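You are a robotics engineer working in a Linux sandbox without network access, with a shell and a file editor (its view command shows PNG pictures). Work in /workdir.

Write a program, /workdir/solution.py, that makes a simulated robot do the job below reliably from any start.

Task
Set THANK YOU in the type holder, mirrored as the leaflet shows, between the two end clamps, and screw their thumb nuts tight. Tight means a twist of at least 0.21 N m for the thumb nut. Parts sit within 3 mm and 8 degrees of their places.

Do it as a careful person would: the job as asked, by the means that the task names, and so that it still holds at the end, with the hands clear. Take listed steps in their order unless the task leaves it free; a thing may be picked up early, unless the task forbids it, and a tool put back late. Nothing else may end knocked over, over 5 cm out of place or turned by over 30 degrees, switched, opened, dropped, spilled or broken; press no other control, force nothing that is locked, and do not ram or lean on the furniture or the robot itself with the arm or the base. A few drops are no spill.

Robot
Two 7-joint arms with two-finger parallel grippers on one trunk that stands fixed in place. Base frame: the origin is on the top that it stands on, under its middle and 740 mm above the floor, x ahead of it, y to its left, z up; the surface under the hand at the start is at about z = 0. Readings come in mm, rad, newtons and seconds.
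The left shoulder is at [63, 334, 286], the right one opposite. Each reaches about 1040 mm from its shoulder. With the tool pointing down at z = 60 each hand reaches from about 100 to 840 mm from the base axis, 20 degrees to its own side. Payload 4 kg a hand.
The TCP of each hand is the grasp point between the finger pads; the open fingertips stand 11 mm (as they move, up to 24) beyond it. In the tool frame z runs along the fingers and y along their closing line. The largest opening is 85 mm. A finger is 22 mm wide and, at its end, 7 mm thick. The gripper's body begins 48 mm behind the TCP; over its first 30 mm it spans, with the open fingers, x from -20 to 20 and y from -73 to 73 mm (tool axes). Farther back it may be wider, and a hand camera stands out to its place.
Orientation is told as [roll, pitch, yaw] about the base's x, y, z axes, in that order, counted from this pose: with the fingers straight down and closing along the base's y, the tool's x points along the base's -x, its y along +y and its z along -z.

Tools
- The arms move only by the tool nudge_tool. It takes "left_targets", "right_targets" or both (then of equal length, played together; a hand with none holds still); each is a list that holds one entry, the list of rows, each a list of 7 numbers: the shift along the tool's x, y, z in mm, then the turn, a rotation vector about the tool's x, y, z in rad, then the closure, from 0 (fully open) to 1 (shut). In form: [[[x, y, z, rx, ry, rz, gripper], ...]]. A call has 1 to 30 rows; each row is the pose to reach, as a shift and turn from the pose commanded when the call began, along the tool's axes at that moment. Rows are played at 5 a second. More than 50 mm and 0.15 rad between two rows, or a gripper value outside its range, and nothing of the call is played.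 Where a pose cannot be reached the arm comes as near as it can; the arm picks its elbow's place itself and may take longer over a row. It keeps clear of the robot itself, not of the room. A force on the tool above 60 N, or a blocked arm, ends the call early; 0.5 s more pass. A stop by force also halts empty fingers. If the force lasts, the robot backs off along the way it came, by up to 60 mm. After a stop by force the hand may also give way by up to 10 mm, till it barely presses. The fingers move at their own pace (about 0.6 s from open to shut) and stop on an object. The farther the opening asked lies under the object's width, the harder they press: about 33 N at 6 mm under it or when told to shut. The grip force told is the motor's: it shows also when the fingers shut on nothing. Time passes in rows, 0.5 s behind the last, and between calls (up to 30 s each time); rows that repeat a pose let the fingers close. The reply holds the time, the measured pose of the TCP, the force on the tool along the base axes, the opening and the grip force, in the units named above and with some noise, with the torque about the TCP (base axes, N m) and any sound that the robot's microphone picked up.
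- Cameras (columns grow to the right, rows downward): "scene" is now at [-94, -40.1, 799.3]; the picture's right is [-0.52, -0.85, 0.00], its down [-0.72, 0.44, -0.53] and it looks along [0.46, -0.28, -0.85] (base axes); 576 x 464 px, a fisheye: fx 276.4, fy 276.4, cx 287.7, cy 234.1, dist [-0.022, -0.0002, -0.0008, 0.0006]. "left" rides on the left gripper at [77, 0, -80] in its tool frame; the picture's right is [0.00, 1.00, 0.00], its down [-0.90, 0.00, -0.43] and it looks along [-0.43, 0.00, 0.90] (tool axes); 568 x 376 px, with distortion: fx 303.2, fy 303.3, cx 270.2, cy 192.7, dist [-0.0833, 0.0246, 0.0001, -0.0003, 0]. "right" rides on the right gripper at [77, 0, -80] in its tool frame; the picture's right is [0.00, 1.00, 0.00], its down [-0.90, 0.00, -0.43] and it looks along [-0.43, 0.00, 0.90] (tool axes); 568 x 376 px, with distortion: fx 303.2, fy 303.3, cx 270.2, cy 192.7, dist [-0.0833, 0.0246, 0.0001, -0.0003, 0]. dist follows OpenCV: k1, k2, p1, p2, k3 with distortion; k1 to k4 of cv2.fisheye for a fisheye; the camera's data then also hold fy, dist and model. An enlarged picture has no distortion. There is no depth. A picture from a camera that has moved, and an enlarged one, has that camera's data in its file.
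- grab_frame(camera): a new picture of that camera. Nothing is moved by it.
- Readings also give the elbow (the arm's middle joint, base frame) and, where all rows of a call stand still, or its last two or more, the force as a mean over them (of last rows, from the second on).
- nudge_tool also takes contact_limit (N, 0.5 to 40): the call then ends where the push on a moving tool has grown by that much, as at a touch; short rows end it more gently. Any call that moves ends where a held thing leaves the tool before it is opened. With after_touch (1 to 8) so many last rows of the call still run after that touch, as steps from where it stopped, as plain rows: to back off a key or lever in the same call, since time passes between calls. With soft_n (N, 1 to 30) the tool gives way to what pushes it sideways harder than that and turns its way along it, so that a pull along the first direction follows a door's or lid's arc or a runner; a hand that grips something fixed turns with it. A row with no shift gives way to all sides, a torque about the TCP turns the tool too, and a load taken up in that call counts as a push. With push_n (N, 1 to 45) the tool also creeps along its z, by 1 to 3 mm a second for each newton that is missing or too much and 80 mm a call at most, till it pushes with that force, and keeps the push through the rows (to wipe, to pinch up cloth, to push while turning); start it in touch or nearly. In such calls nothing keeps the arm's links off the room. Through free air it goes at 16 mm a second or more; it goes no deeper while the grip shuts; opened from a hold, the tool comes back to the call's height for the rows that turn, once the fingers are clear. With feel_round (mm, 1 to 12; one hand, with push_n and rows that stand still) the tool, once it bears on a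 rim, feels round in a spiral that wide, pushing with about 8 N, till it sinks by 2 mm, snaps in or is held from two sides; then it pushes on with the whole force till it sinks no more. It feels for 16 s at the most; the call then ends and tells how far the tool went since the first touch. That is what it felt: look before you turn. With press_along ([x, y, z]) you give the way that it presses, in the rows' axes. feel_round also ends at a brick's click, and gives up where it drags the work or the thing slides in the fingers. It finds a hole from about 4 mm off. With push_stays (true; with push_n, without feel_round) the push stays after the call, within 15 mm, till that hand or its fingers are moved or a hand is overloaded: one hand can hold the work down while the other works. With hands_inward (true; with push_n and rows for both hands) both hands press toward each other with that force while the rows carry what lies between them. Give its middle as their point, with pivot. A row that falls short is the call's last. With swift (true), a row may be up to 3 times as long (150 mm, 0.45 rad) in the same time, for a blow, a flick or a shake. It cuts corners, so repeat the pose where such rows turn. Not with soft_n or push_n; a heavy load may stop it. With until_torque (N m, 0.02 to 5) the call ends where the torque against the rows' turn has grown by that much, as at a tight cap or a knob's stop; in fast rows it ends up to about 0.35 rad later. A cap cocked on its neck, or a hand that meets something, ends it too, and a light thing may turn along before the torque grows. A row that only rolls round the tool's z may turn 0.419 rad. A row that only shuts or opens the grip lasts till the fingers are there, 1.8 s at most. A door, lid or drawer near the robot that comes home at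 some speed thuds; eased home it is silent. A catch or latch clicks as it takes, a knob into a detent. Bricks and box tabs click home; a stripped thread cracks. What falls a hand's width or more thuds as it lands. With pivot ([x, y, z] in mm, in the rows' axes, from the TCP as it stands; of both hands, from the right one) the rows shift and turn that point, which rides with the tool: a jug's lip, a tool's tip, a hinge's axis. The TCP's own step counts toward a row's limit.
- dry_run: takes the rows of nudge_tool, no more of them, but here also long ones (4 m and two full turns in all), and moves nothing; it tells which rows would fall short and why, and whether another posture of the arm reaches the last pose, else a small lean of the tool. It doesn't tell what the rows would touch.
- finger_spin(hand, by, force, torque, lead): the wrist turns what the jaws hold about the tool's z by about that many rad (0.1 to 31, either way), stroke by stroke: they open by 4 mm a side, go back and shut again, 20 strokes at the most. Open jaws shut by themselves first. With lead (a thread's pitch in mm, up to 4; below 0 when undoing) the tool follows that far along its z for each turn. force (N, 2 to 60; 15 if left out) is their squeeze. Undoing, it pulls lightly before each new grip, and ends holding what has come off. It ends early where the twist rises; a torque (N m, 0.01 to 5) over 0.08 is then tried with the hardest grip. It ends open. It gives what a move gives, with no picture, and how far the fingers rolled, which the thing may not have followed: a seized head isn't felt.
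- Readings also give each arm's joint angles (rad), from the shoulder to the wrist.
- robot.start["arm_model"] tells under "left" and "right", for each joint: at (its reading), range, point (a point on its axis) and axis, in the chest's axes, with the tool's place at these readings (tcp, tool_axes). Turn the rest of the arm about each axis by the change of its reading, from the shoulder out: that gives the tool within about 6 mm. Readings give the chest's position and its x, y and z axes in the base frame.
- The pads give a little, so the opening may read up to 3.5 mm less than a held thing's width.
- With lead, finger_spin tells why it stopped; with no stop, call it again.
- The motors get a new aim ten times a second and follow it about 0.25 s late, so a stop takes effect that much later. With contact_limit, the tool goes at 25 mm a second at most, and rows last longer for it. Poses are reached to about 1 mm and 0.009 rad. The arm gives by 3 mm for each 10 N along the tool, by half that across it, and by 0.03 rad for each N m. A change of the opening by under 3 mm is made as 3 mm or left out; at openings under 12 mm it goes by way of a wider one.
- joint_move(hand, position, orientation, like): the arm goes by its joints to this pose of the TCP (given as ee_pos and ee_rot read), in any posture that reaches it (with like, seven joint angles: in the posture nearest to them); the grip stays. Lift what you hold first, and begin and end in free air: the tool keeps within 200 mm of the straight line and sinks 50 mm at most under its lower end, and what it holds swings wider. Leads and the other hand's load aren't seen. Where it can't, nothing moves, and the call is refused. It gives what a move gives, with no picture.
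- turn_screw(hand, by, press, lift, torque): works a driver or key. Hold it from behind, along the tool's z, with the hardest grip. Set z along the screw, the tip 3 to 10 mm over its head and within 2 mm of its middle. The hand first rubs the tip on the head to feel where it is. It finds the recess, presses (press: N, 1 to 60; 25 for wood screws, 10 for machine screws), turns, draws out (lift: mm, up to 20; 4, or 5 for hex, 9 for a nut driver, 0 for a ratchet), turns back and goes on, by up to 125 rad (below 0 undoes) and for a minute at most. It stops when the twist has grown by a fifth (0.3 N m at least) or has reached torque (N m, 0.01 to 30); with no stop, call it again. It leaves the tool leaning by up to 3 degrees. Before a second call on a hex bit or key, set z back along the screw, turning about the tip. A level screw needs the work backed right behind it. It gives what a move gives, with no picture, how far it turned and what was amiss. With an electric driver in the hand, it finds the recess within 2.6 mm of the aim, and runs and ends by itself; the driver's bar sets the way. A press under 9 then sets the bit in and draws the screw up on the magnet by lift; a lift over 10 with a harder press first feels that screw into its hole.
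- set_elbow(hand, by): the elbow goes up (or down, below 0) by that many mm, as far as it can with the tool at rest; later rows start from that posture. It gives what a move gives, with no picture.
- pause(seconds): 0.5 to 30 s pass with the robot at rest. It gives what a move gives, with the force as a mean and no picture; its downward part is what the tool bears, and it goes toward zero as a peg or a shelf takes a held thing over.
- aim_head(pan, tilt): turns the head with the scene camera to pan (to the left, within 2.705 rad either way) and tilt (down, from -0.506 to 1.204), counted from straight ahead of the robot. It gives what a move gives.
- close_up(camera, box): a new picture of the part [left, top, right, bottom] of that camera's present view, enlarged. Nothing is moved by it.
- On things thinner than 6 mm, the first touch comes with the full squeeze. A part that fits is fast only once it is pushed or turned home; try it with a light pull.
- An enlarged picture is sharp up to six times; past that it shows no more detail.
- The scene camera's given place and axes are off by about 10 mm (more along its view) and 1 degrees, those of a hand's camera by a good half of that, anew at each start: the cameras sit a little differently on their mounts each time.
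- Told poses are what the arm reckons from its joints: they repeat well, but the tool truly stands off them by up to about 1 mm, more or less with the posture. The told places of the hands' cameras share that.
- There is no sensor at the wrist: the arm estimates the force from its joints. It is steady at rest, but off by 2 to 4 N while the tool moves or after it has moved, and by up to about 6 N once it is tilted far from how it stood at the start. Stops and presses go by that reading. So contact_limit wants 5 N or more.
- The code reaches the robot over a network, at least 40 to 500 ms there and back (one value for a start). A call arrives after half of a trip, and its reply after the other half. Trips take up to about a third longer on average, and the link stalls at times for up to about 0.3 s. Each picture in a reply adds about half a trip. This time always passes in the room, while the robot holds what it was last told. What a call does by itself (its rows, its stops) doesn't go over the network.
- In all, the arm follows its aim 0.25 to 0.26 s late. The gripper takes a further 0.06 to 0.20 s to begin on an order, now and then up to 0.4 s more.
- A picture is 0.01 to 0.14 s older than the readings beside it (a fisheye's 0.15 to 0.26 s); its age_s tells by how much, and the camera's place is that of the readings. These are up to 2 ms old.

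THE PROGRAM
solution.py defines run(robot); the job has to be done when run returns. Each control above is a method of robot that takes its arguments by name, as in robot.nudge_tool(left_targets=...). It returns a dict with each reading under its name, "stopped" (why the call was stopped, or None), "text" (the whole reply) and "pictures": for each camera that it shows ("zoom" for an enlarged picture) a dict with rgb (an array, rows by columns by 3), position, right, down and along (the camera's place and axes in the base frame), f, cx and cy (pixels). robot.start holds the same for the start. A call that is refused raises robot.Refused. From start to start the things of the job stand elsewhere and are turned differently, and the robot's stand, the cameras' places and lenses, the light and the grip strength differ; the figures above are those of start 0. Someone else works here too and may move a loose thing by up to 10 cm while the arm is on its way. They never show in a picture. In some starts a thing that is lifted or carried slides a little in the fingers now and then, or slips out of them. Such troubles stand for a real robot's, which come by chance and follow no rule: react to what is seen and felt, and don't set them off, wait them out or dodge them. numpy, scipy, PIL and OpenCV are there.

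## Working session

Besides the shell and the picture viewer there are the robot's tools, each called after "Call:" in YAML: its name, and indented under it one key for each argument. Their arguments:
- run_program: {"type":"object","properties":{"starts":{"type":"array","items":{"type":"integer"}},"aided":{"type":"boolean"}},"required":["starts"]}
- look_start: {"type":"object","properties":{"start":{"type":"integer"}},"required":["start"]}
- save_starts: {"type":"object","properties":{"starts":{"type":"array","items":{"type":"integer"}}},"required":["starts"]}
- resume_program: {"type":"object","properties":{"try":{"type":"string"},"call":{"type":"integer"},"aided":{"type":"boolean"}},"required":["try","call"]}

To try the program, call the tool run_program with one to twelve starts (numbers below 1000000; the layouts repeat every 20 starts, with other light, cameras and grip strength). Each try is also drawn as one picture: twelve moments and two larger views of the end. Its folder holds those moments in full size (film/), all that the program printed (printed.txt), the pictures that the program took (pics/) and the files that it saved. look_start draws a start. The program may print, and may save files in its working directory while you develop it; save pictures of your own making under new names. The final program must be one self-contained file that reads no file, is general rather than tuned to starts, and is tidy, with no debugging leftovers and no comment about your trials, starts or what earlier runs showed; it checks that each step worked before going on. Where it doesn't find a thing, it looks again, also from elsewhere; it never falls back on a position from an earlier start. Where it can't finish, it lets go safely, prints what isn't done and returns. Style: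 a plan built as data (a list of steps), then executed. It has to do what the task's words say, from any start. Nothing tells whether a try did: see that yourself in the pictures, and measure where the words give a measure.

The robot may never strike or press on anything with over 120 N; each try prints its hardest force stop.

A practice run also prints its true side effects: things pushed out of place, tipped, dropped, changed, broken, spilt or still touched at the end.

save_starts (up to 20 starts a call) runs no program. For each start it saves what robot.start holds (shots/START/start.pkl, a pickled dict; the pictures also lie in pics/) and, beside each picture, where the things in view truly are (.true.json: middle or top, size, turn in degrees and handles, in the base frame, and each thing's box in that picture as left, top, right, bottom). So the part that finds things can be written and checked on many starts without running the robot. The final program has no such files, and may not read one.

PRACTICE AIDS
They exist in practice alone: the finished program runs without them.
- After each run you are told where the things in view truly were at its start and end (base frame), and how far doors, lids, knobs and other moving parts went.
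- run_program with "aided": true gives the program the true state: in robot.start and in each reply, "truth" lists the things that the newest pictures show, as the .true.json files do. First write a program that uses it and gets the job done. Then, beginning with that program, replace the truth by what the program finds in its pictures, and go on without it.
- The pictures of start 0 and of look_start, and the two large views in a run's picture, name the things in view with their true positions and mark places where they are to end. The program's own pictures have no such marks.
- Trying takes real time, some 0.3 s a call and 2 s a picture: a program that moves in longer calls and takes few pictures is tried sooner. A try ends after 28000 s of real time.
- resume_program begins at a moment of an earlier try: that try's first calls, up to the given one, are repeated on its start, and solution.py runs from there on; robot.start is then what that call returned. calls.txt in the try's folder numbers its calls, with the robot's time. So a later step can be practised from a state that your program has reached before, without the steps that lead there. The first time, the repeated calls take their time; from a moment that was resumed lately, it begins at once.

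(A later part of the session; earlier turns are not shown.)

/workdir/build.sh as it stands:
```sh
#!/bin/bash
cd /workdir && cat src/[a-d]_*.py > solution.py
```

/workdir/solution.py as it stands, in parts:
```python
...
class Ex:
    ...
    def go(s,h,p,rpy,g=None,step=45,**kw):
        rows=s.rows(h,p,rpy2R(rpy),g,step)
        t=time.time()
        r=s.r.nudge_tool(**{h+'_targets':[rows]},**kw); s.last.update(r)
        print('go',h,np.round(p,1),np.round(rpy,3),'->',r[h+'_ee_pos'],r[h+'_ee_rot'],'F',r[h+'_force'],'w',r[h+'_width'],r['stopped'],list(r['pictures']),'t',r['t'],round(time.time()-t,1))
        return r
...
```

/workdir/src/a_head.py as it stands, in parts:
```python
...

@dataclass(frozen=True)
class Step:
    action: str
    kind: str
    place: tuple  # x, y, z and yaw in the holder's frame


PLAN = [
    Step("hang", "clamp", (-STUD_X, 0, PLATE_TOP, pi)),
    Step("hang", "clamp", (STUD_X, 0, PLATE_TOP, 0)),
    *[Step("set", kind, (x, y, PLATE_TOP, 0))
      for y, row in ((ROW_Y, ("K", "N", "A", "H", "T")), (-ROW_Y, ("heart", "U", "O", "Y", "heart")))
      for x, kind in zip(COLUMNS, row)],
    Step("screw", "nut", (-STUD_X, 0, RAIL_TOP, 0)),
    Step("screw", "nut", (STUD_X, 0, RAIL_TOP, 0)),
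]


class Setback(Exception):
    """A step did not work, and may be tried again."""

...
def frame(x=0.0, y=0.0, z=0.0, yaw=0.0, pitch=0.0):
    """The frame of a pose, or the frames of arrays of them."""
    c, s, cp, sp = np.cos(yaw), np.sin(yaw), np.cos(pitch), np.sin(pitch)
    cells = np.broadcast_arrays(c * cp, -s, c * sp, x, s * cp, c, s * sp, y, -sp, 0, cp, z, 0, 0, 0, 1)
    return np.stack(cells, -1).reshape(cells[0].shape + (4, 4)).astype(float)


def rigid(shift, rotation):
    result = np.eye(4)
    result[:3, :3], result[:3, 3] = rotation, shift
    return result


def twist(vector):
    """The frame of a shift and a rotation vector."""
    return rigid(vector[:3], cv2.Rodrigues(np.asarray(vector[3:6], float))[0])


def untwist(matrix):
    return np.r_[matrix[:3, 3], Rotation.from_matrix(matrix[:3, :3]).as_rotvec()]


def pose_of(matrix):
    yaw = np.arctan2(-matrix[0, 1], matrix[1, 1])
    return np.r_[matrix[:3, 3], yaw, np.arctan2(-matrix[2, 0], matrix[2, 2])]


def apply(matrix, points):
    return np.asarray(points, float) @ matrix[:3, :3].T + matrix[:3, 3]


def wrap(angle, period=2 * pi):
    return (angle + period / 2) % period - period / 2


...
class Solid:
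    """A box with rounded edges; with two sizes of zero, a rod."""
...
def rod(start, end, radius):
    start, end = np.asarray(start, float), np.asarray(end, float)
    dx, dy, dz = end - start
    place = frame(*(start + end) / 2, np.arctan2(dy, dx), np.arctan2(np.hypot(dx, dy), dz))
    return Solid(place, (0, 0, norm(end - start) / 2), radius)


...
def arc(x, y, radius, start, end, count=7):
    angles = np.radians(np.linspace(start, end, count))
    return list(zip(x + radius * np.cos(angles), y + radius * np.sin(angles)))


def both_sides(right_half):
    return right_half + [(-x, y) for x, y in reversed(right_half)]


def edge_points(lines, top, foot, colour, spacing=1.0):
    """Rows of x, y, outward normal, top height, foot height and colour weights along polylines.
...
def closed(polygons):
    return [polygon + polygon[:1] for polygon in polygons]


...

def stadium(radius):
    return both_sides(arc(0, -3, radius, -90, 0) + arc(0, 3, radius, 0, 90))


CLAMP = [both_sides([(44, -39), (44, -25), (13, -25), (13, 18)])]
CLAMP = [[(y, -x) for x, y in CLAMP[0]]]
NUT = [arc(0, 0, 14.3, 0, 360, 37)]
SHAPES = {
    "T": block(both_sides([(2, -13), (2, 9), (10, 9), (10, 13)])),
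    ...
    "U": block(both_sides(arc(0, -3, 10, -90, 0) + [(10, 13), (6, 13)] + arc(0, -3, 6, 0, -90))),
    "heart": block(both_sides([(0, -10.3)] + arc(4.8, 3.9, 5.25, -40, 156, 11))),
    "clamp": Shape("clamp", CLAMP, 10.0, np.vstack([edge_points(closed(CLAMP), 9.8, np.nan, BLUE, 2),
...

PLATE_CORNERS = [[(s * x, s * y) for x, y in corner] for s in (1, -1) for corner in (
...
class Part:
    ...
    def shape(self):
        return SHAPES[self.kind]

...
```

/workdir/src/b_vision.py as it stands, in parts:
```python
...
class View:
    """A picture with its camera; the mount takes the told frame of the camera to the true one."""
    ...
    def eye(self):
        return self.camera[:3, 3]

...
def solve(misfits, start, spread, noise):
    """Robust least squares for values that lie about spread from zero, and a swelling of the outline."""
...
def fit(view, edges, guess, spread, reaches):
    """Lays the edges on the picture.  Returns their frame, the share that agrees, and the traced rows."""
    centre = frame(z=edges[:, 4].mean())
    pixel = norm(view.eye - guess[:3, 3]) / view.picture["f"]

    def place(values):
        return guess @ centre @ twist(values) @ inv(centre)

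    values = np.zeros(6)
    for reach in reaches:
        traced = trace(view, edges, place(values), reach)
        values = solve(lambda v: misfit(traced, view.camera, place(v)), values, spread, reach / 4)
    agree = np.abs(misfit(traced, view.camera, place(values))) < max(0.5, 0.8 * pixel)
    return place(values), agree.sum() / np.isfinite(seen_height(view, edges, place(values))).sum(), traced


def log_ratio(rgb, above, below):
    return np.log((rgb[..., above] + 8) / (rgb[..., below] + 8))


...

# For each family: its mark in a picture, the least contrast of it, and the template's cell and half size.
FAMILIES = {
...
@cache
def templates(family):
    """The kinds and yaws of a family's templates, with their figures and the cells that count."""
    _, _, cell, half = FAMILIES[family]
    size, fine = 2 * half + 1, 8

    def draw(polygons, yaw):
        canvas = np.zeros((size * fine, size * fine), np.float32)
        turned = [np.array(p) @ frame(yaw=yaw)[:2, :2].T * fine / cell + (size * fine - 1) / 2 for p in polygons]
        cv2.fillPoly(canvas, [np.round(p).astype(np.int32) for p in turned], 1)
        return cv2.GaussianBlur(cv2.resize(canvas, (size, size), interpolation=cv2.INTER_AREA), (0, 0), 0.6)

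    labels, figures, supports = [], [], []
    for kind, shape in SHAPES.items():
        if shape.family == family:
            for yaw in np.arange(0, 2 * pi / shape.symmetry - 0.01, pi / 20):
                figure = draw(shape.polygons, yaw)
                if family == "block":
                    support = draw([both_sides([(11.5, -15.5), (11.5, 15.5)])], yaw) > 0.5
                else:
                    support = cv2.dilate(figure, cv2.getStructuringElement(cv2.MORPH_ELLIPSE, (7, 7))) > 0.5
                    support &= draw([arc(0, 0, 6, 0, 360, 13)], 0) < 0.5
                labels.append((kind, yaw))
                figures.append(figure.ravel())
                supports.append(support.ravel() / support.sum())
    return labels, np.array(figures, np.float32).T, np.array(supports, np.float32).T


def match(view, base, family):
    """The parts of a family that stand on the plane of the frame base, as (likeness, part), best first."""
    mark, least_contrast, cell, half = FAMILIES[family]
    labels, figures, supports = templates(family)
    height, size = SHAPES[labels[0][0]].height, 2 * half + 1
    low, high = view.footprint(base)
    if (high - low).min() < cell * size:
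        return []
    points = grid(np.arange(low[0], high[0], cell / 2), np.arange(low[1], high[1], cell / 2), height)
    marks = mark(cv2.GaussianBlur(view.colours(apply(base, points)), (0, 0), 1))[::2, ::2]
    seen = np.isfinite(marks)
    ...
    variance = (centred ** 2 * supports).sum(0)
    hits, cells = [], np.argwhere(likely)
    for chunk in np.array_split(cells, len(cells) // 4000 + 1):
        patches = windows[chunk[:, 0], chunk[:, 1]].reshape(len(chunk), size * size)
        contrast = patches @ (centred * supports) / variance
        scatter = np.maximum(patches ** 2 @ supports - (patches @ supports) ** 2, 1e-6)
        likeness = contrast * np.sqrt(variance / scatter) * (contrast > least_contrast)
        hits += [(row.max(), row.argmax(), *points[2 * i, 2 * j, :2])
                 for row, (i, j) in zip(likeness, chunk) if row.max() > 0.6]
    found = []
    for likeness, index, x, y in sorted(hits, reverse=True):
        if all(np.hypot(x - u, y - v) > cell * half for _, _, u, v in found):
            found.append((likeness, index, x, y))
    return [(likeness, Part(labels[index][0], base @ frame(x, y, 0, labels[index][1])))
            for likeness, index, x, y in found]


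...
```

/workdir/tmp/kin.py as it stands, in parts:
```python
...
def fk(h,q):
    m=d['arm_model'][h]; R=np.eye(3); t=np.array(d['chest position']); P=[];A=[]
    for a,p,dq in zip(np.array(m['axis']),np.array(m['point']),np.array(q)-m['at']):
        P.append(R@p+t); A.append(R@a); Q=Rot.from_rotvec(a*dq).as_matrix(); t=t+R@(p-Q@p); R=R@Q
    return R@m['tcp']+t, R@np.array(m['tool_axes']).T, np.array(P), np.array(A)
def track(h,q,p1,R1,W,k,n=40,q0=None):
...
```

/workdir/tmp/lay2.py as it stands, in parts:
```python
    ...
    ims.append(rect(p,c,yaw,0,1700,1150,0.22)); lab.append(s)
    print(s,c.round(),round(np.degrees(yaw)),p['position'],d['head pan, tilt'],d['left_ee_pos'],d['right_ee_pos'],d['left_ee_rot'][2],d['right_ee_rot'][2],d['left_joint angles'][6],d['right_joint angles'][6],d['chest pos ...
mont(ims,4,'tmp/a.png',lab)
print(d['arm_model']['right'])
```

```bash
cd /workdir
python3 - <<'E'
s=open('src/a_head.py').read()
a=s.index("@dataclass\nclass Shape"); b=s.index("def stadium")
s=s[:a]+'''@dataclass
class Shape:
    family: str
    polygons: list  # the figure that is seen from above
    height: float
    edges: np.ndarray
    boxes: list  # x of the middle, half length and half width of what it fills
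    holds: list  # x and yaw of the hand, width between the fingers, and whether it can be put in so
    tip_height: float  # of the fingertips over its underside
    symmetry: int = 1


def block(*polygons, family="letter", symmetry=1):
    feet = edge_points([[(11.35, -15), (11.35, 15)], [(-11.35, 15), (-11.35, -15)]], np.nan, 0, ANY, 2)
    edges = np.vstack([edge_points(closed(polygons), 28.6, 26.3, INK), feet])
    holds = [(0, 0, 32, True), (0, pi, 32, True), (0, pi / 2, 24, False), (0, -pi / 2, 24, False)]
    return Shape(family, polygons, 28.6, edges, [(0, 12, 16)], holds, 13.5, symmetry)


'''+s[b:]
a=s.index("CLAMP = [both"); b=s.index("SHAPES = {")
s=s[:a]+'''CLAMP = [[(-39, -44), (-25, -44), (-25, -13), (18, -13), (18, 13), (-25, 13), (-25, 44), (-39, 44)]]
NUT = [arc(0, 0, 14.3, 0, 360, 37)]
'''+s[b:]
a=s.index('    "heart": block('); b=s.index("PLATE_CORNERS =")
s=s[:a]+'''    "heart": block(both_sides([(0, -10.3)] + arc(4.8, 3.9, 5.25, -40, 156, 11)), family="heart"),
    "clamp": Shape("clamp", CLAMP, 10.0,
                   np.vstack([edge_points(closed(CLAMP), 9.8, np.nan, BLUE, 2),
                              edge_points([arc(0, 0, 4.6, 360, 0, 25)], 10, 10, ANY)]),
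                   [(-32, 7, 44), (-3.5, 21.5, 13)],
                   [(0, 0, 26, True), (0, pi, 26, True), (-10.5, pi / 2, 57, False), (-10.5, -pi / 2, 57, False)],
                   2.5),
    "nut": Shape("nut", NUT, 14.0, edge_points(NUT + [arc(0, 0, 4.3, 360, 0, 37)], 14, 14, ANY, 3),
                 [(0, 13, 13)], [(0, k * pi / 4, 28.5, True) for k in range(8)], 3.5, 8),
}

'''+s[b:]
open('src/a_head.py','w').write(s)

s=open('src/b_vision.py').read()
a=s.index("# For each family"); b=s.index("@cache\ndef templates")
s=s[:a]+'''# For each family: its mark in a picture, the least contrast and likeness, the template's cell and half size.
FAMILIES = {
    "letter": (lambda rgb: -np.log(rgb[..., 1] + 20), 0.25, 0.8, 1.5, 13),
    "heart": (lambda rgb: log_ratio(rgb, 0, 1), 0.3, 0.85, 1.5, 13),
    "clamp": (lambda rgb: np.minimum(log_ratio(rgb, 2, 0), 0.5), 0.3, 0.65, 3.0, 21),
    "nut": (brassiness, 0.4, 0.65, 1.5, 13),
}


'''+s[b:]
s=s.replace("_, _, cell, half = FAMILIES[family]","cell, half = FAMILIES[family][3:]")
s=s.replace('''                if family == "block":
                    support''','''                if family in ("letter", "heart"):
                    support''')
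s=s.replace("mark, least_contrast, cell, half = FAMILIES","mark, least_contrast, least_likeness, cell, half = FAMILIES")
s=s.replace('if family == "block":\n        likely','if family == "letter":\n        likely').replace("row.max() > 0.6]","row.max() > least_likeness]")
s=s.replace("centre = frame(z=edges[:, 4].mean())","centre = frame(z=np.nanmean(edges[:, 4]))")
open('src/b_vision.py','w').write(s)
E
cat > src/c_arm.py <<'E'
# ---------------------------------------------------------------------------------- the arms

TOOL_AXES = np.diag([-1.0, 1, -1, 1])
FULL_OPENING, WRIST, CARRY, HIGH = 85.0, 309.0, 92.0, 330.0
POST = [rod((0, 0, -40), (0, 0, 10), 42), rod((-5, 0, 0), (-5, 0, 800), 22),
        Solid(frame(-19, 0, 103), (91, 25, 9))]


def tip_depth(opening):
    """How far the fingertips stand beyond the TCP."""
    return 24 - 13 * (opening / FULL_OPENING) ** 3


@cache
def hand_balls(opening):
    """Balls (x, y, z, radius) that fill the hand, in its frame."""
    tip, half = -tip_depth(opening), opening / 2
    side = [(x, half + 3.5, tip + 3.5, 3.5) for x in (-7.5, 0, 7.5)]
    side += [(x, half + 6, tip + z, 6) for x in (-5, 5) for z in (13, 24)]
    side += [(0, half + 12, tip + 42, 15), (0, 53, 63, 20), (0, 22, 63, 20), (-50, 22, 160, 28)]
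    middle = [(0, 0, z, 46) for z in (115, 165, 215, 265)] + [(32, 0, 110, 30), (-50, 0, 110, 28), (-85, 0, 95, 26)]
    return np.array(side + [(x, -y, z, radius) for x, y, z, radius in side] + middle, float)


def place_balls(poses, balls):
    """The balls of a hand at each of the poses."""
    frames = frame(*np.reshape(poses, (-1, 5)).T)
    centres = balls[:, :3] @ frames[:, :3, :3].transpose(0, 2, 1) + frames[:, None, :3, 3]
    return np.concatenate([centres, np.broadcast_to(balls[:, 3:], centres.shape[:2] + (1,))], -1)


def subdivide(poses, stride, turn=0.14):
    """Poses along the straight lines through the given ones, without the first."""
    path = []
    for a, b in itertools.pairwise(poses):
        count = int(max(norm((b - a)[:3]) / stride, norm((b - a)[3:]) / turn)) + 1
        path += [a + (b - a) * k / count for k in range(1, count + 1)]
    return np.array(path)


def travel(*poses):
    """The time that the way through the poses takes."""
    return sum(np.hypot(norm((b - a)[:3]) / 225, norm((b - a)[3:]) / 0.7) for a, b in itertools.pairwise(poses))


def above(pose, height=CARRY):
    """The pose drawn back along the fingers till the TCP is at that height."""
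    return pose_like(frame(*pose) @ frame(z=(height - pose[2]) / np.cos(pose[4])), pose)


def pose_like(matrix, near):
    """The pose of a frame, with the count of turns in its yaw as in another pose."""
    pose = pose_of(matrix)
    pose[3] = near[3] + wrap(pose[3] - near[3])
    return pose


class Arm:
    def __init__(self, robot, name):
        self.robot, self.name = robot, name
        start = robot.start
        model, chest = start["arm_model"][name], rigid(start["chest position"], np.array(start["chest axes"]).T)
        self.points, self.axes = apply(chest, model["point"]), np.array(model["axis"]) @ chest[:3, :3].T
        self.zero, self.limits = np.array(model["at"]), np.array(model["range"])
        self.home = chest @ rigid(model["tcp"], np.array(model["tool_axes"]).T) @ TOOL_AXES
        self.shoulder = np.r_[self.points[0, :2], self.points[1, 2]]
        self.column = rod((*self.shoulder[:2], 0), self.shoulder, 52)
        self.mount, self.holder = np.eye(4), None
        self.opening = FULL_OPENING
        self.read(start)

    def read(self, reply, aim=None):
        """Takes in a reply.  Rows count from the commanded frame, which is kept track of as aim."""
        self.joints = np.array(reply[f"{self.name}_joint angles"])
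        self.width = reply[f"{self.name}_width"]
        self.hand = rigid(reply[f"{self.name}_ee_pos"],
                          Rotation.from_euler("xyz", reply[f"{self.name}_ee_rot"]).as_matrix())
        error = np.full(6, np.inf) if aim is None else untwist(inv(aim) @ self.hand)
        if norm(error[:3]) > 3 or norm(error[3:]) > 0.03:
            self.aim, self.sureness = self.hand, 1
        else:
            self.sureness = min(self.sureness + 1, 6)
            self.aim = aim @ twist(error / self.sureness)
        self.pose = self.unwound(self.aim, np.sign(self.axes[6] @ self.home[:3, 2]) * self.joints[6])

    def bearing(self, pose):
        x, y, _ = apply(frame(*pose), (0, 0, WRIST)) - self.shoulder
        return np.arctan2(y, x)

    def unwound(self, matrix, roll=0.0):
        """The pose of a frame, with the count of turns that leaves the last joint near roll."""
        pose = pose_of(matrix)
        return pose_like(matrix, (0, 0, 0, self.bearing(pose) + pi + roll))

    def reaches(self, poses):
        spans = norm(place_balls(poses, np.array([[0, 0, WRIST, 0]]))[:, 0, :3] - self.shoulder, axis=1)
        return 255 < spans.min() and spans.max() < 718

    def suits(self, pose):
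        return abs(pose[3] - self.bearing(pose) - pi) < pi - 0.15 and self.reaches(pose)

    def forward(self, joints):
        """The hand's frame, and a point and the axis of each joint."""
        moved, points, axes = np.eye(4), [], []
        for point, axis, angle in zip(self.points, self.axes, joints - self.zero):
            points.append(apply(moved, point))
            axes.append(moved[:3, :3] @ axis)
            turn = cv2.Rodrigues(axis * angle)[0]
            moved = moved @ rigid(point - turn @ point, turn)
        return moved @ self.home, np.array(points), np.array(axes)

    def follow(self, joints, poses):
        """The joints after the poses, and balls that fill the links on the way; None at a joint's end."""
        links = []
        hand, points, axes = self.forward(joints)
        limits = np.c_[np.minimum(self.limits[:, 0] + 0.06, joints - 0.02),
                       np.maximum(self.limits[:, 1] - 0.06, joints + 0.02)]
        for target in frame(*subdivide(poses, 25, 0.1).T):
            error = np.r_[(target - hand)[:3, 3] / 1000, cv2.Rodrigues(target[:3, :3] @ hand[:3, :3].T)[0].ravel()]
            jacobian = np.r_[np.cross(axes, hand[:3, 3] - points).T / 1000, axes.T]
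            joints = joints + jacobian.T @ np.linalg.solve(jacobian @ jacobian.T + 1e-5 * np.eye(6), error)
            if (joints < limits[:, 0]).any() or (joints > limits[:, 1]).any():
                return None
            hand, points, axes = self.forward(joints)
            links.append(np.r_[np.linspace(points[1], points[3], 7)[1:], np.linspace(points[3], points[5], 6)[1:]])
        return joints, np.concatenate([links, np.full((len(links), 11, 1), 50.0)], -1)

    def solids(self, joints=None):
        hand, points, _ = self.forward(self.joints if joints is None else joints)
        balls = hand_balls(round(self.width if joints is None else FULL_OPENING))
        return [self.column, rod(points[1], points[3], 50), rod(points[3], points[5], 50),
                *(Solid(hand @ frame(*ball[:3]), (0, 0, 0), ball[3]) for ball in balls)]

    def rows(self, poses, opening):
        origin = inv(self.aim @ TOOL_AXES)
        return [[*map(float, untwist(origin @ frame(*pose) @ TOOL_AXES)), float(1 - opening / FULL_OPENING)]
                for pose in poses]

    def nudge(self, rows, aim=None, **options):
        """Plays the rows.  Returns why they were not played to their end, or None."""
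        reply = self.robot.nudge_tool(**{f"{self.name}_targets": [rows]}, **options)
        hindrance = reply["stopped"] or ("out of reach" if "out of reach" in reply["text"] else None)
        self.read(reply, None if hindrance else aim)
        return hindrance

    def move(self, *poses, stride=45, **options):
        """Goes through the poses on straight lines.  Returns why it ended early, or None."""
        path = subdivide([self.pose, *poses], stride)
        for stretch in np.array_split(path, (len(path) - 1) // 20 + 1):
            hindrance = self.nudge(self.rows(stretch, self.opening), frame(*stretch[-1]), **options)
            if hindrance:
                return hindrance
        return None

    def go(self, *poses, **options):
        hindrance = self.move(*poses, **options)
        if hindrance:
            raise Setback(f"the {self.name} arm did not get through: {hindrance}")

    def set_opening(self, opening):
        self.opening = opening
        self.nudge([[0, 0, 0, 0, 0, 0, float(1 - opening / FULL_OPENING)]], self.aim)

    def would_pass(self, poses, opening):
        """Asks the robot whether the hand can go through the poses."""
        path = subdivide([self.pose, *poses], 4000, 1.5)
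        try:
            reply = self.robot.dry_run(**{f"{self.name}_targets": [self.rows(path, opening)]})
        except self.robot.Refused:
            return True
        return "fall short" not in reply["text"]

    def look(self):
        return View(self.robot.grab_frame(camera=self.name)["pictures"][self.name], self.mount)


E
grep -n "dry" -r runs/*/calls.txt | head -3; grep -h -A6 "fall short\|in reach" runs/*/printed.txt | head -30 | cut -c1-400
```

```text
runs/004_start1/calls.txt:2:2 1.4 s dry_run
runs/004_start1/calls.txt:3:3 1.6 s dry_run
runs/004_start1/calls.txt:4:4 1.9 s dry_run
{'stopped': None, 'text': 'right hand would fall short: row 2, 3, 4 (row 2: joint 4 at its end (1 is at the shoulder); short by 37.0 mm and 0.0 rad; no clear posture reaches the last pose from here)', 'right hand would fall short': 'row 2, 3, 4 (row 2: joint 4 at its end (1 is at the shoulder); short by 37.0 mm and 0.0 rad; no clear posture reaches the last pose from here)', 'pictures': {}} 1.2586
{'stopped': None, 'text': 'every row is in reach', 'every row is in reach': '', 'pictures': {}} 0.27233457565307617
{'stopped': None, 'text': 'every row is in reach', 'every row is in reach': '', 'pictures': {}} 0.32787322998046875
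{'stopped': None, 'text': 'right hand would fall short: row 2 (row 2: joint 6, 7 at its end (1 is at the shoulder); short by 2.0 mm and 0.593 rad; another posture of the arm reaches the last pose)', 'right hand would fall short': 'row 2 (row 2: joint 6, 7 at its end (1 is at the shoulder); short by 2.0 mm and 0.593 rad; another posture of the arm reaches the last pose)', 'pictures': {}} 0.64880537
go right [ 340 -170  170] [0 0 0] -> [339.2, -170.1, 170.8] [0.002, 0.002, -0.001] F [0.6, -0.5, -1.0] w 85.1 None [] t 4.2 1.8
go right [ 340 -170  170] [0 0 0] -> [340.4, -169.7, 170.2] [0.005, 0.0, -0.002] F [-1.7, 1.5, -1.6] w 85.1 None [] t 5.1 0.8
2.961697578430176
go right [ 310 -170  110] [0 0 0] -> [309.7, -171.1, 109.9] [-0.005, 0.002, 0.007] F [1.3, -0.2, 1.2] w 85.1 None [] t 7.2 1.2
2.955188035964966
go right [ 290 -100  110] [0.  0.  0.8] -> [290.6, -99.2, 110.2] [0.0, 0.003, 0.801] F [0.4, -0.2, 1.4] w 85.1 None [] t 10.0 1.9
--
right [[150, 0, 100], [150, 200, 100]] 0 right hand would fall short: row 1, 2 (row 1: the arm would meet the robot's body; short by 108.0 mm and 0.0 rad; another posture of the arm reaches the last pose)
right [[300, 0, 100], [300, 200, 100]] 0 right hand would fall short: row 2 (row 2: joint 6, 7 at its end (1 is at the shoulder); short by 133.0 mm and 0.0 rad; another posture of the arm reaches the last pose)
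right [[450, 0, 100], [450, 200, 100]] 0 right hand would fall short: row 2 (row 2: joint 7 at its end (1 is at the shoulder); short by 141.0 mm and 0.0 rad; another posture of the arm reaches the last pose)
go right [350 150 150] [0 0 0] -> [350.0, 69.8, 150.6] [0.005, 0.002, 0.008] F [-0.1, -1.4, 0.2] w 85.1 None [] t 9.2 3.2
t: 9.2
left_ee_pos: [399.1, 600.4, 339.7]
left_ee_rot: [0.0, -0.002, -0.002]
left_force: [-0.6, -1.5, -0.2]
left_wrist_torque: [0.08, -0.13, 0.03]
--
left [[150, 0, 100], [150, -200, 100]] 0 every row is in reach
left [[300, 0, 100], [300, -200, 100]] 0 every row is in reach
left [[450, 0, 100], [450, -200, 100]] 0 every row is in reach
go left [ 350 -250  150] [0 0 0] -> [351.1, -249.6, 149.0] [0.005, 0.002, 0.003] F [0.3, 1.0, -3.0] w 85.1 None [] t 41.9 2.7
[0.838, 1.089, -0.873, 0.815, 0.75, 1.478, 1.705]
```

```bash
cd /workdir; ls; cat src/a_head.py
```

```text
build.sh
dbg.py
explib.py
mont.py
pics
runs
shots
sol.py
solution.py
src
start0
tmp
vis.py
"""Sets THANK YOU in the type holder, between the end clamps, and screws the thumb nuts tight.

Lengths are in mm and angles in rad.  A frame is a 4 x 4 matrix; a pose is (x, y, z, yaw, pitch).
The holder's frame has x to the right as seen from the red rail, and y from the red rail to the
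grey one.  A part's frame lies in its underside: under the middle of a block, with y toward the
top of its letter, and under the hole of a nut or clamp, with x from a clamp's bar to its tab.
The hand's frame lies in the TCP, with z toward the wrist, y along the closing line and the camera
on the side of -x.
"""
import itertools
from dataclasses import dataclass, field
from functools import cache

import cv2
import numpy as np
from numpy import pi
from numpy.linalg import inv, norm
from scipy.ndimage import gaussian_filter1d, map_coordinates
from scipy.optimize import least_squares
from scipy.spatial.transform import Rotation

# ---------------------------------------------------------------------------------- the job

PLATE_TOP, RAIL_TOP, STUD_TOP = 12.0, 22.0, 34.5
STUD_X, ROW_Y = 100.0, 28.4
COLUMNS = [-48.6 + 24.1 * k for k in range(5)]
TORQUE = 0.35


@dataclass(frozen=True)
class Step:
    action: str
    kind: str
    place: tuple  # x, y, z and yaw in the holder's frame


PLAN = [
    Step("hang", "clamp", (-STUD_X, 0, PLATE_TOP, pi)),
    Step("hang", "clamp", (STUD_X, 0, PLATE_TOP, 0)),
    *[Step("set", kind, (x, y, PLATE_TOP, 0))
      for y, row in ((ROW_Y, ("K", "N", "A", "H", "T")), (-ROW_Y, ("heart", "U", "O", "Y", "heart")))
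      for x, kind in zip(COLUMNS, row)],
    Step("screw", "nut", (-STUD_X, 0, RAIL_TOP, 0)),
    Step("screw", "nut", (STUD_X, 0, RAIL_TOP, 0)),
]


class Setback(Exception):
    """A step did not work, and may be tried again."""


# ---------------------------------------------------------------------------------- geometry

def frame(x=0.0, y=0.0, z=0.0, yaw=0.0, pitch=0.0):
    """The frame of a pose, or the frames of arrays of them."""
    c, s, cp, sp = np.cos(yaw), np.sin(yaw), np.cos(pitch), np.sin(pitch)
    cells = np.broadcast_arrays(c * cp, -s, c * sp, x, s * cp, c, s * sp, y, -sp, 0, cp, z, 0, 0, 0, 1)
    return np.stack(cells, -1).reshape(cells[0].shape + (4, 4)).astype(float)


def rigid(shift, rotation):
    result = np.eye(4)
    result[:3, :3], result[:3, 3] = rotation, shift
    return result


def twist(vector):
    """The frame of a shift and a rotation vector."""
    return rigid(vector[:3], cv2.Rodrigues(np.asarray(vector[3:6], float))[0])


def untwist(matrix):
    return np.r_[matrix[:3, 3], Rotation.from_matrix(matrix[:3, :3]).as_rotvec()]


def pose_of(matrix):
    yaw = np.arctan2(-matrix[0, 1], matrix[1, 1])
    return np.r_[matrix[:3, 3], yaw, np.arctan2(-matrix[2, 0], matrix[2, 2])]


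def apply(matrix, points):
    return np.asarray(points, float) @ matrix[:3, :3].T + matrix[:3, 3]


def wrap(angle, period=2 * pi):
    return (angle + period / 2) % period - period / 2


def grid(xs, ys, z=0.0):
    x, y = np.meshgrid(xs, ys)
    return np.stack([x, y, np.full(x.shape, z)], -1)


def apart(a, b):
    """The distance between two frames as seen from above."""
    return norm(a[:2, 3] - b[:2, 3])


@dataclass
class Solid:
    """A box with rounded edges; with two sizes of zero, a rod."""
    place: np.ndarray
    half: tuple
    radius: float = 0.0

    def distance(self, points):
        beyond = np.abs((points - self.place[:3, 3]) @ self.place[:3, :3]) - self.half
        return norm(np.maximum(beyond, 0), axis=-1) + np.minimum(beyond.max(-1), 0) - self.radius


def rod(start, end, radius):
    start, end = np.asarray(start, float), np.asarray(end, float)
    dx, dy, dz = end - start
    place = frame(*(start + end) / 2, np.arctan2(dy, dx), np.arctan2(np.hypot(dx, dy), dz))
    return Solid(place, (0, 0, norm(end - start) / 2), radius)


def clearance(balls, solids):
    """The least gap between balls (x, y, z, radius) and solids."""
    return min(((s.distance(balls[..., :3]) - balls[..., 3]).min() for s in solids), default=np.inf)


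# ---------------------------------------------------------------------------------- the parts

# Colour weights that are higher inside an outline than outside; ANY takes any change of colour.
INK, BLUE, RED, GREY, ANY = (0, -1, 0), (-1, 0, 1), (1, -1, 0), (-0.5, 0, 1), (0, 0, 0)


def arc(x, y, radius, start, end, count=7):
    angles = np.radians(np.linspace(start, end, count))
    return list(zip(x + radius * np.cos(angles), y + radius * np.sin(angles)))


def both_sides(right_half):
    return right_half + [(-x, y) for x, y in reversed(right_half)]


def edge_points(lines, top, foot, colour, spacing=1.0):
    """Rows of x, y, outward normal, top height, foot height and colour weights along polylines.

    The inside lies to the left of a line.  Where the face under an edge is turned to the camera,
    the outline is seen at the foot; with a foot of nan such an edge is left out.
    """
    rows = []
    for line in lines:
        for a, b in itertools.pairwise(np.array(line, float)):
            length = norm(b - a)
            if length > 0.3:
                along, count = (b - a) / length, max(1, round(length / spacing) - 1)
                for offset in (np.arange(count) - (count - 1) / 2) * length / (count + 1):
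                    rows.append([*((a + b) / 2 + offset * along), along[1], -along[0], top, foot, *colour])
    return np.array(rows)


def closed(polygons):
    return [polygon + polygon[:1] for polygon in polygons]


@dataclass
class Shape:
    family: str
    polygons: list  # the figure that is seen from above
    height: float
    edges: np.ndarray
    boxes: list  # x of the middle, half length and half width of what it fills
    holds: list  # x and yaw of the hand, width between the fingers, and whether it can be put in so
    tip_height: float  # of the fingertips over its underside
    symmetry: int = 1


def block(*polygons, family="letter", symmetry=1):
    feet = edge_points([[(11.35, -15), (11.35, 15)], [(-11.35, 15), (-11.35, -15)]], np.nan, 0, ANY, 2)
    edges = np.vstack([edge_points(closed(polygons), 28.6, 26.3, INK), feet])
    holds = [(0, 0, 32, True), (0, pi, 32, True), (0, pi / 2, 24, False), (0, -pi / 2, 24, False)]
    return Shape(family, polygons, 28.6, edges, [(0, 12, 16)], holds, 13.5, symmetry)


def stadium(radius):
    return both_sides(arc(0, -3, radius, -90, 0) + arc(0, 3, radius, 0, 90))


CLAMP = [[(-39, -44), (-25, -44), (-25, -13), (18, -13), (18, 13), (-25, 13), (-25, 44), (-39, 44)]]
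NUT = [arc(0, 0, 14.3, 0, 360, 37)]
SHAPES = {
    "T": block(both_sides([(2, -13), (2, 9), (10, 9), (10, 13)])),
    "H": block(both_sides([(6, -2), (6, -13), (10, -13), (10, 13), (6, 13), (6, 2)]), symmetry=2),
    "A": block(both_sides([(4.1, -7), (5.8, -13), (10, -13), (2.65, 13)]),
               [(0, 7.1), (2.9, -3), (-2.9, -3)]),
    "N": block([(-10, -13), (-5.2, -13), (6, 5.4), (6, -13), (10, -13), (10, 13), (5.2, 13),
                (-6, -5.4), (-6, 13), (-10, 13)], symmetry=2),
    "K": block([(-10, -13), (-5.15, -13), (2.85, -0.65), (6, -3.9), (6, -13), (10, -13), (10, 13),
                (6, 13), (6, 2.3), (-4.35, 13), (-10, 13), (-0.25, 2.65)]),
    "Y": block(both_sides([(2, -13), (2, -1.3), (10, 13), (5.4, 13), (0, 3.2)])),
    "O": block(stadium(10), stadium(6)[::-1], symmetry=2),
    "U": block(both_sides(arc(0, -3, 10, -90, 0) + [(10, 13), (6, 13)] + arc(0, -3, 6, 0, -90))),
    "heart": block(both_sides([(0, -10.3)] + arc(4.8, 3.9, 5.25, -40, 156, 11)), family="heart"),
    "clamp": Shape("clamp", CLAMP, 10.0,
                   np.vstack([edge_points(closed(CLAMP), 9.8, np.nan, BLUE, 2),
                              edge_points([arc(0, 0, 4.6, 360, 0, 25)], 10, 10, ANY)]),
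                   [(-32, 7, 44), (-3.5, 21.5, 13)],
                   [(0, 0, 26, True), (0, pi, 26, True), (-10.5, pi / 2, 57, False), (-10.5, -pi / 2, 57, False)],
                   2.5),
    "nut": Shape("nut", NUT, 14.0, edge_points(NUT + [arc(0, 0, 4.3, 360, 0, 37)], 14, 14, ANY, 3),
                 [(0, 13, 13)], [(0, k * pi / 4, 28.5, True) for k in range(8)], 3.5, 8),
}

PLATE_CORNERS = [[(s * x, s * y) for x, y in corner] for s in (1, -1) for corner in (
    [(84, -55.4), (124, -55.4), (124, -16)], [(124, 16), (124, 55.4), (84, 55.4)])]
HOLDER_EDGES = np.vstack([
    edge_points(PLATE_CORNERS, 11.6, np.nan, GREY, 3),
    edge_points([[(-77, -55.1), (77, -55.1)], [(77, -44.75), (-77, -44.75)]], 20.5, np.nan, RED, 3),
    edge_points([[(77.8, -53.4), (77.8, -46.2)], [(-77.8, -46.2), (-77.8, -53.4)]], RAIL_TOP, np.nan, RED),
])


@dataclass(eq=False)
class Part:
    kind: str
    place: np.ndarray

    @property
    def shape(self):
        return SHAPES[self.kind]

    def solids(self):
        half = self.shape.height / 2
        return [Solid(self.place @ frame(x, 0, half), (a, b, half)) for x, a, b in self.shape.boxes]
```

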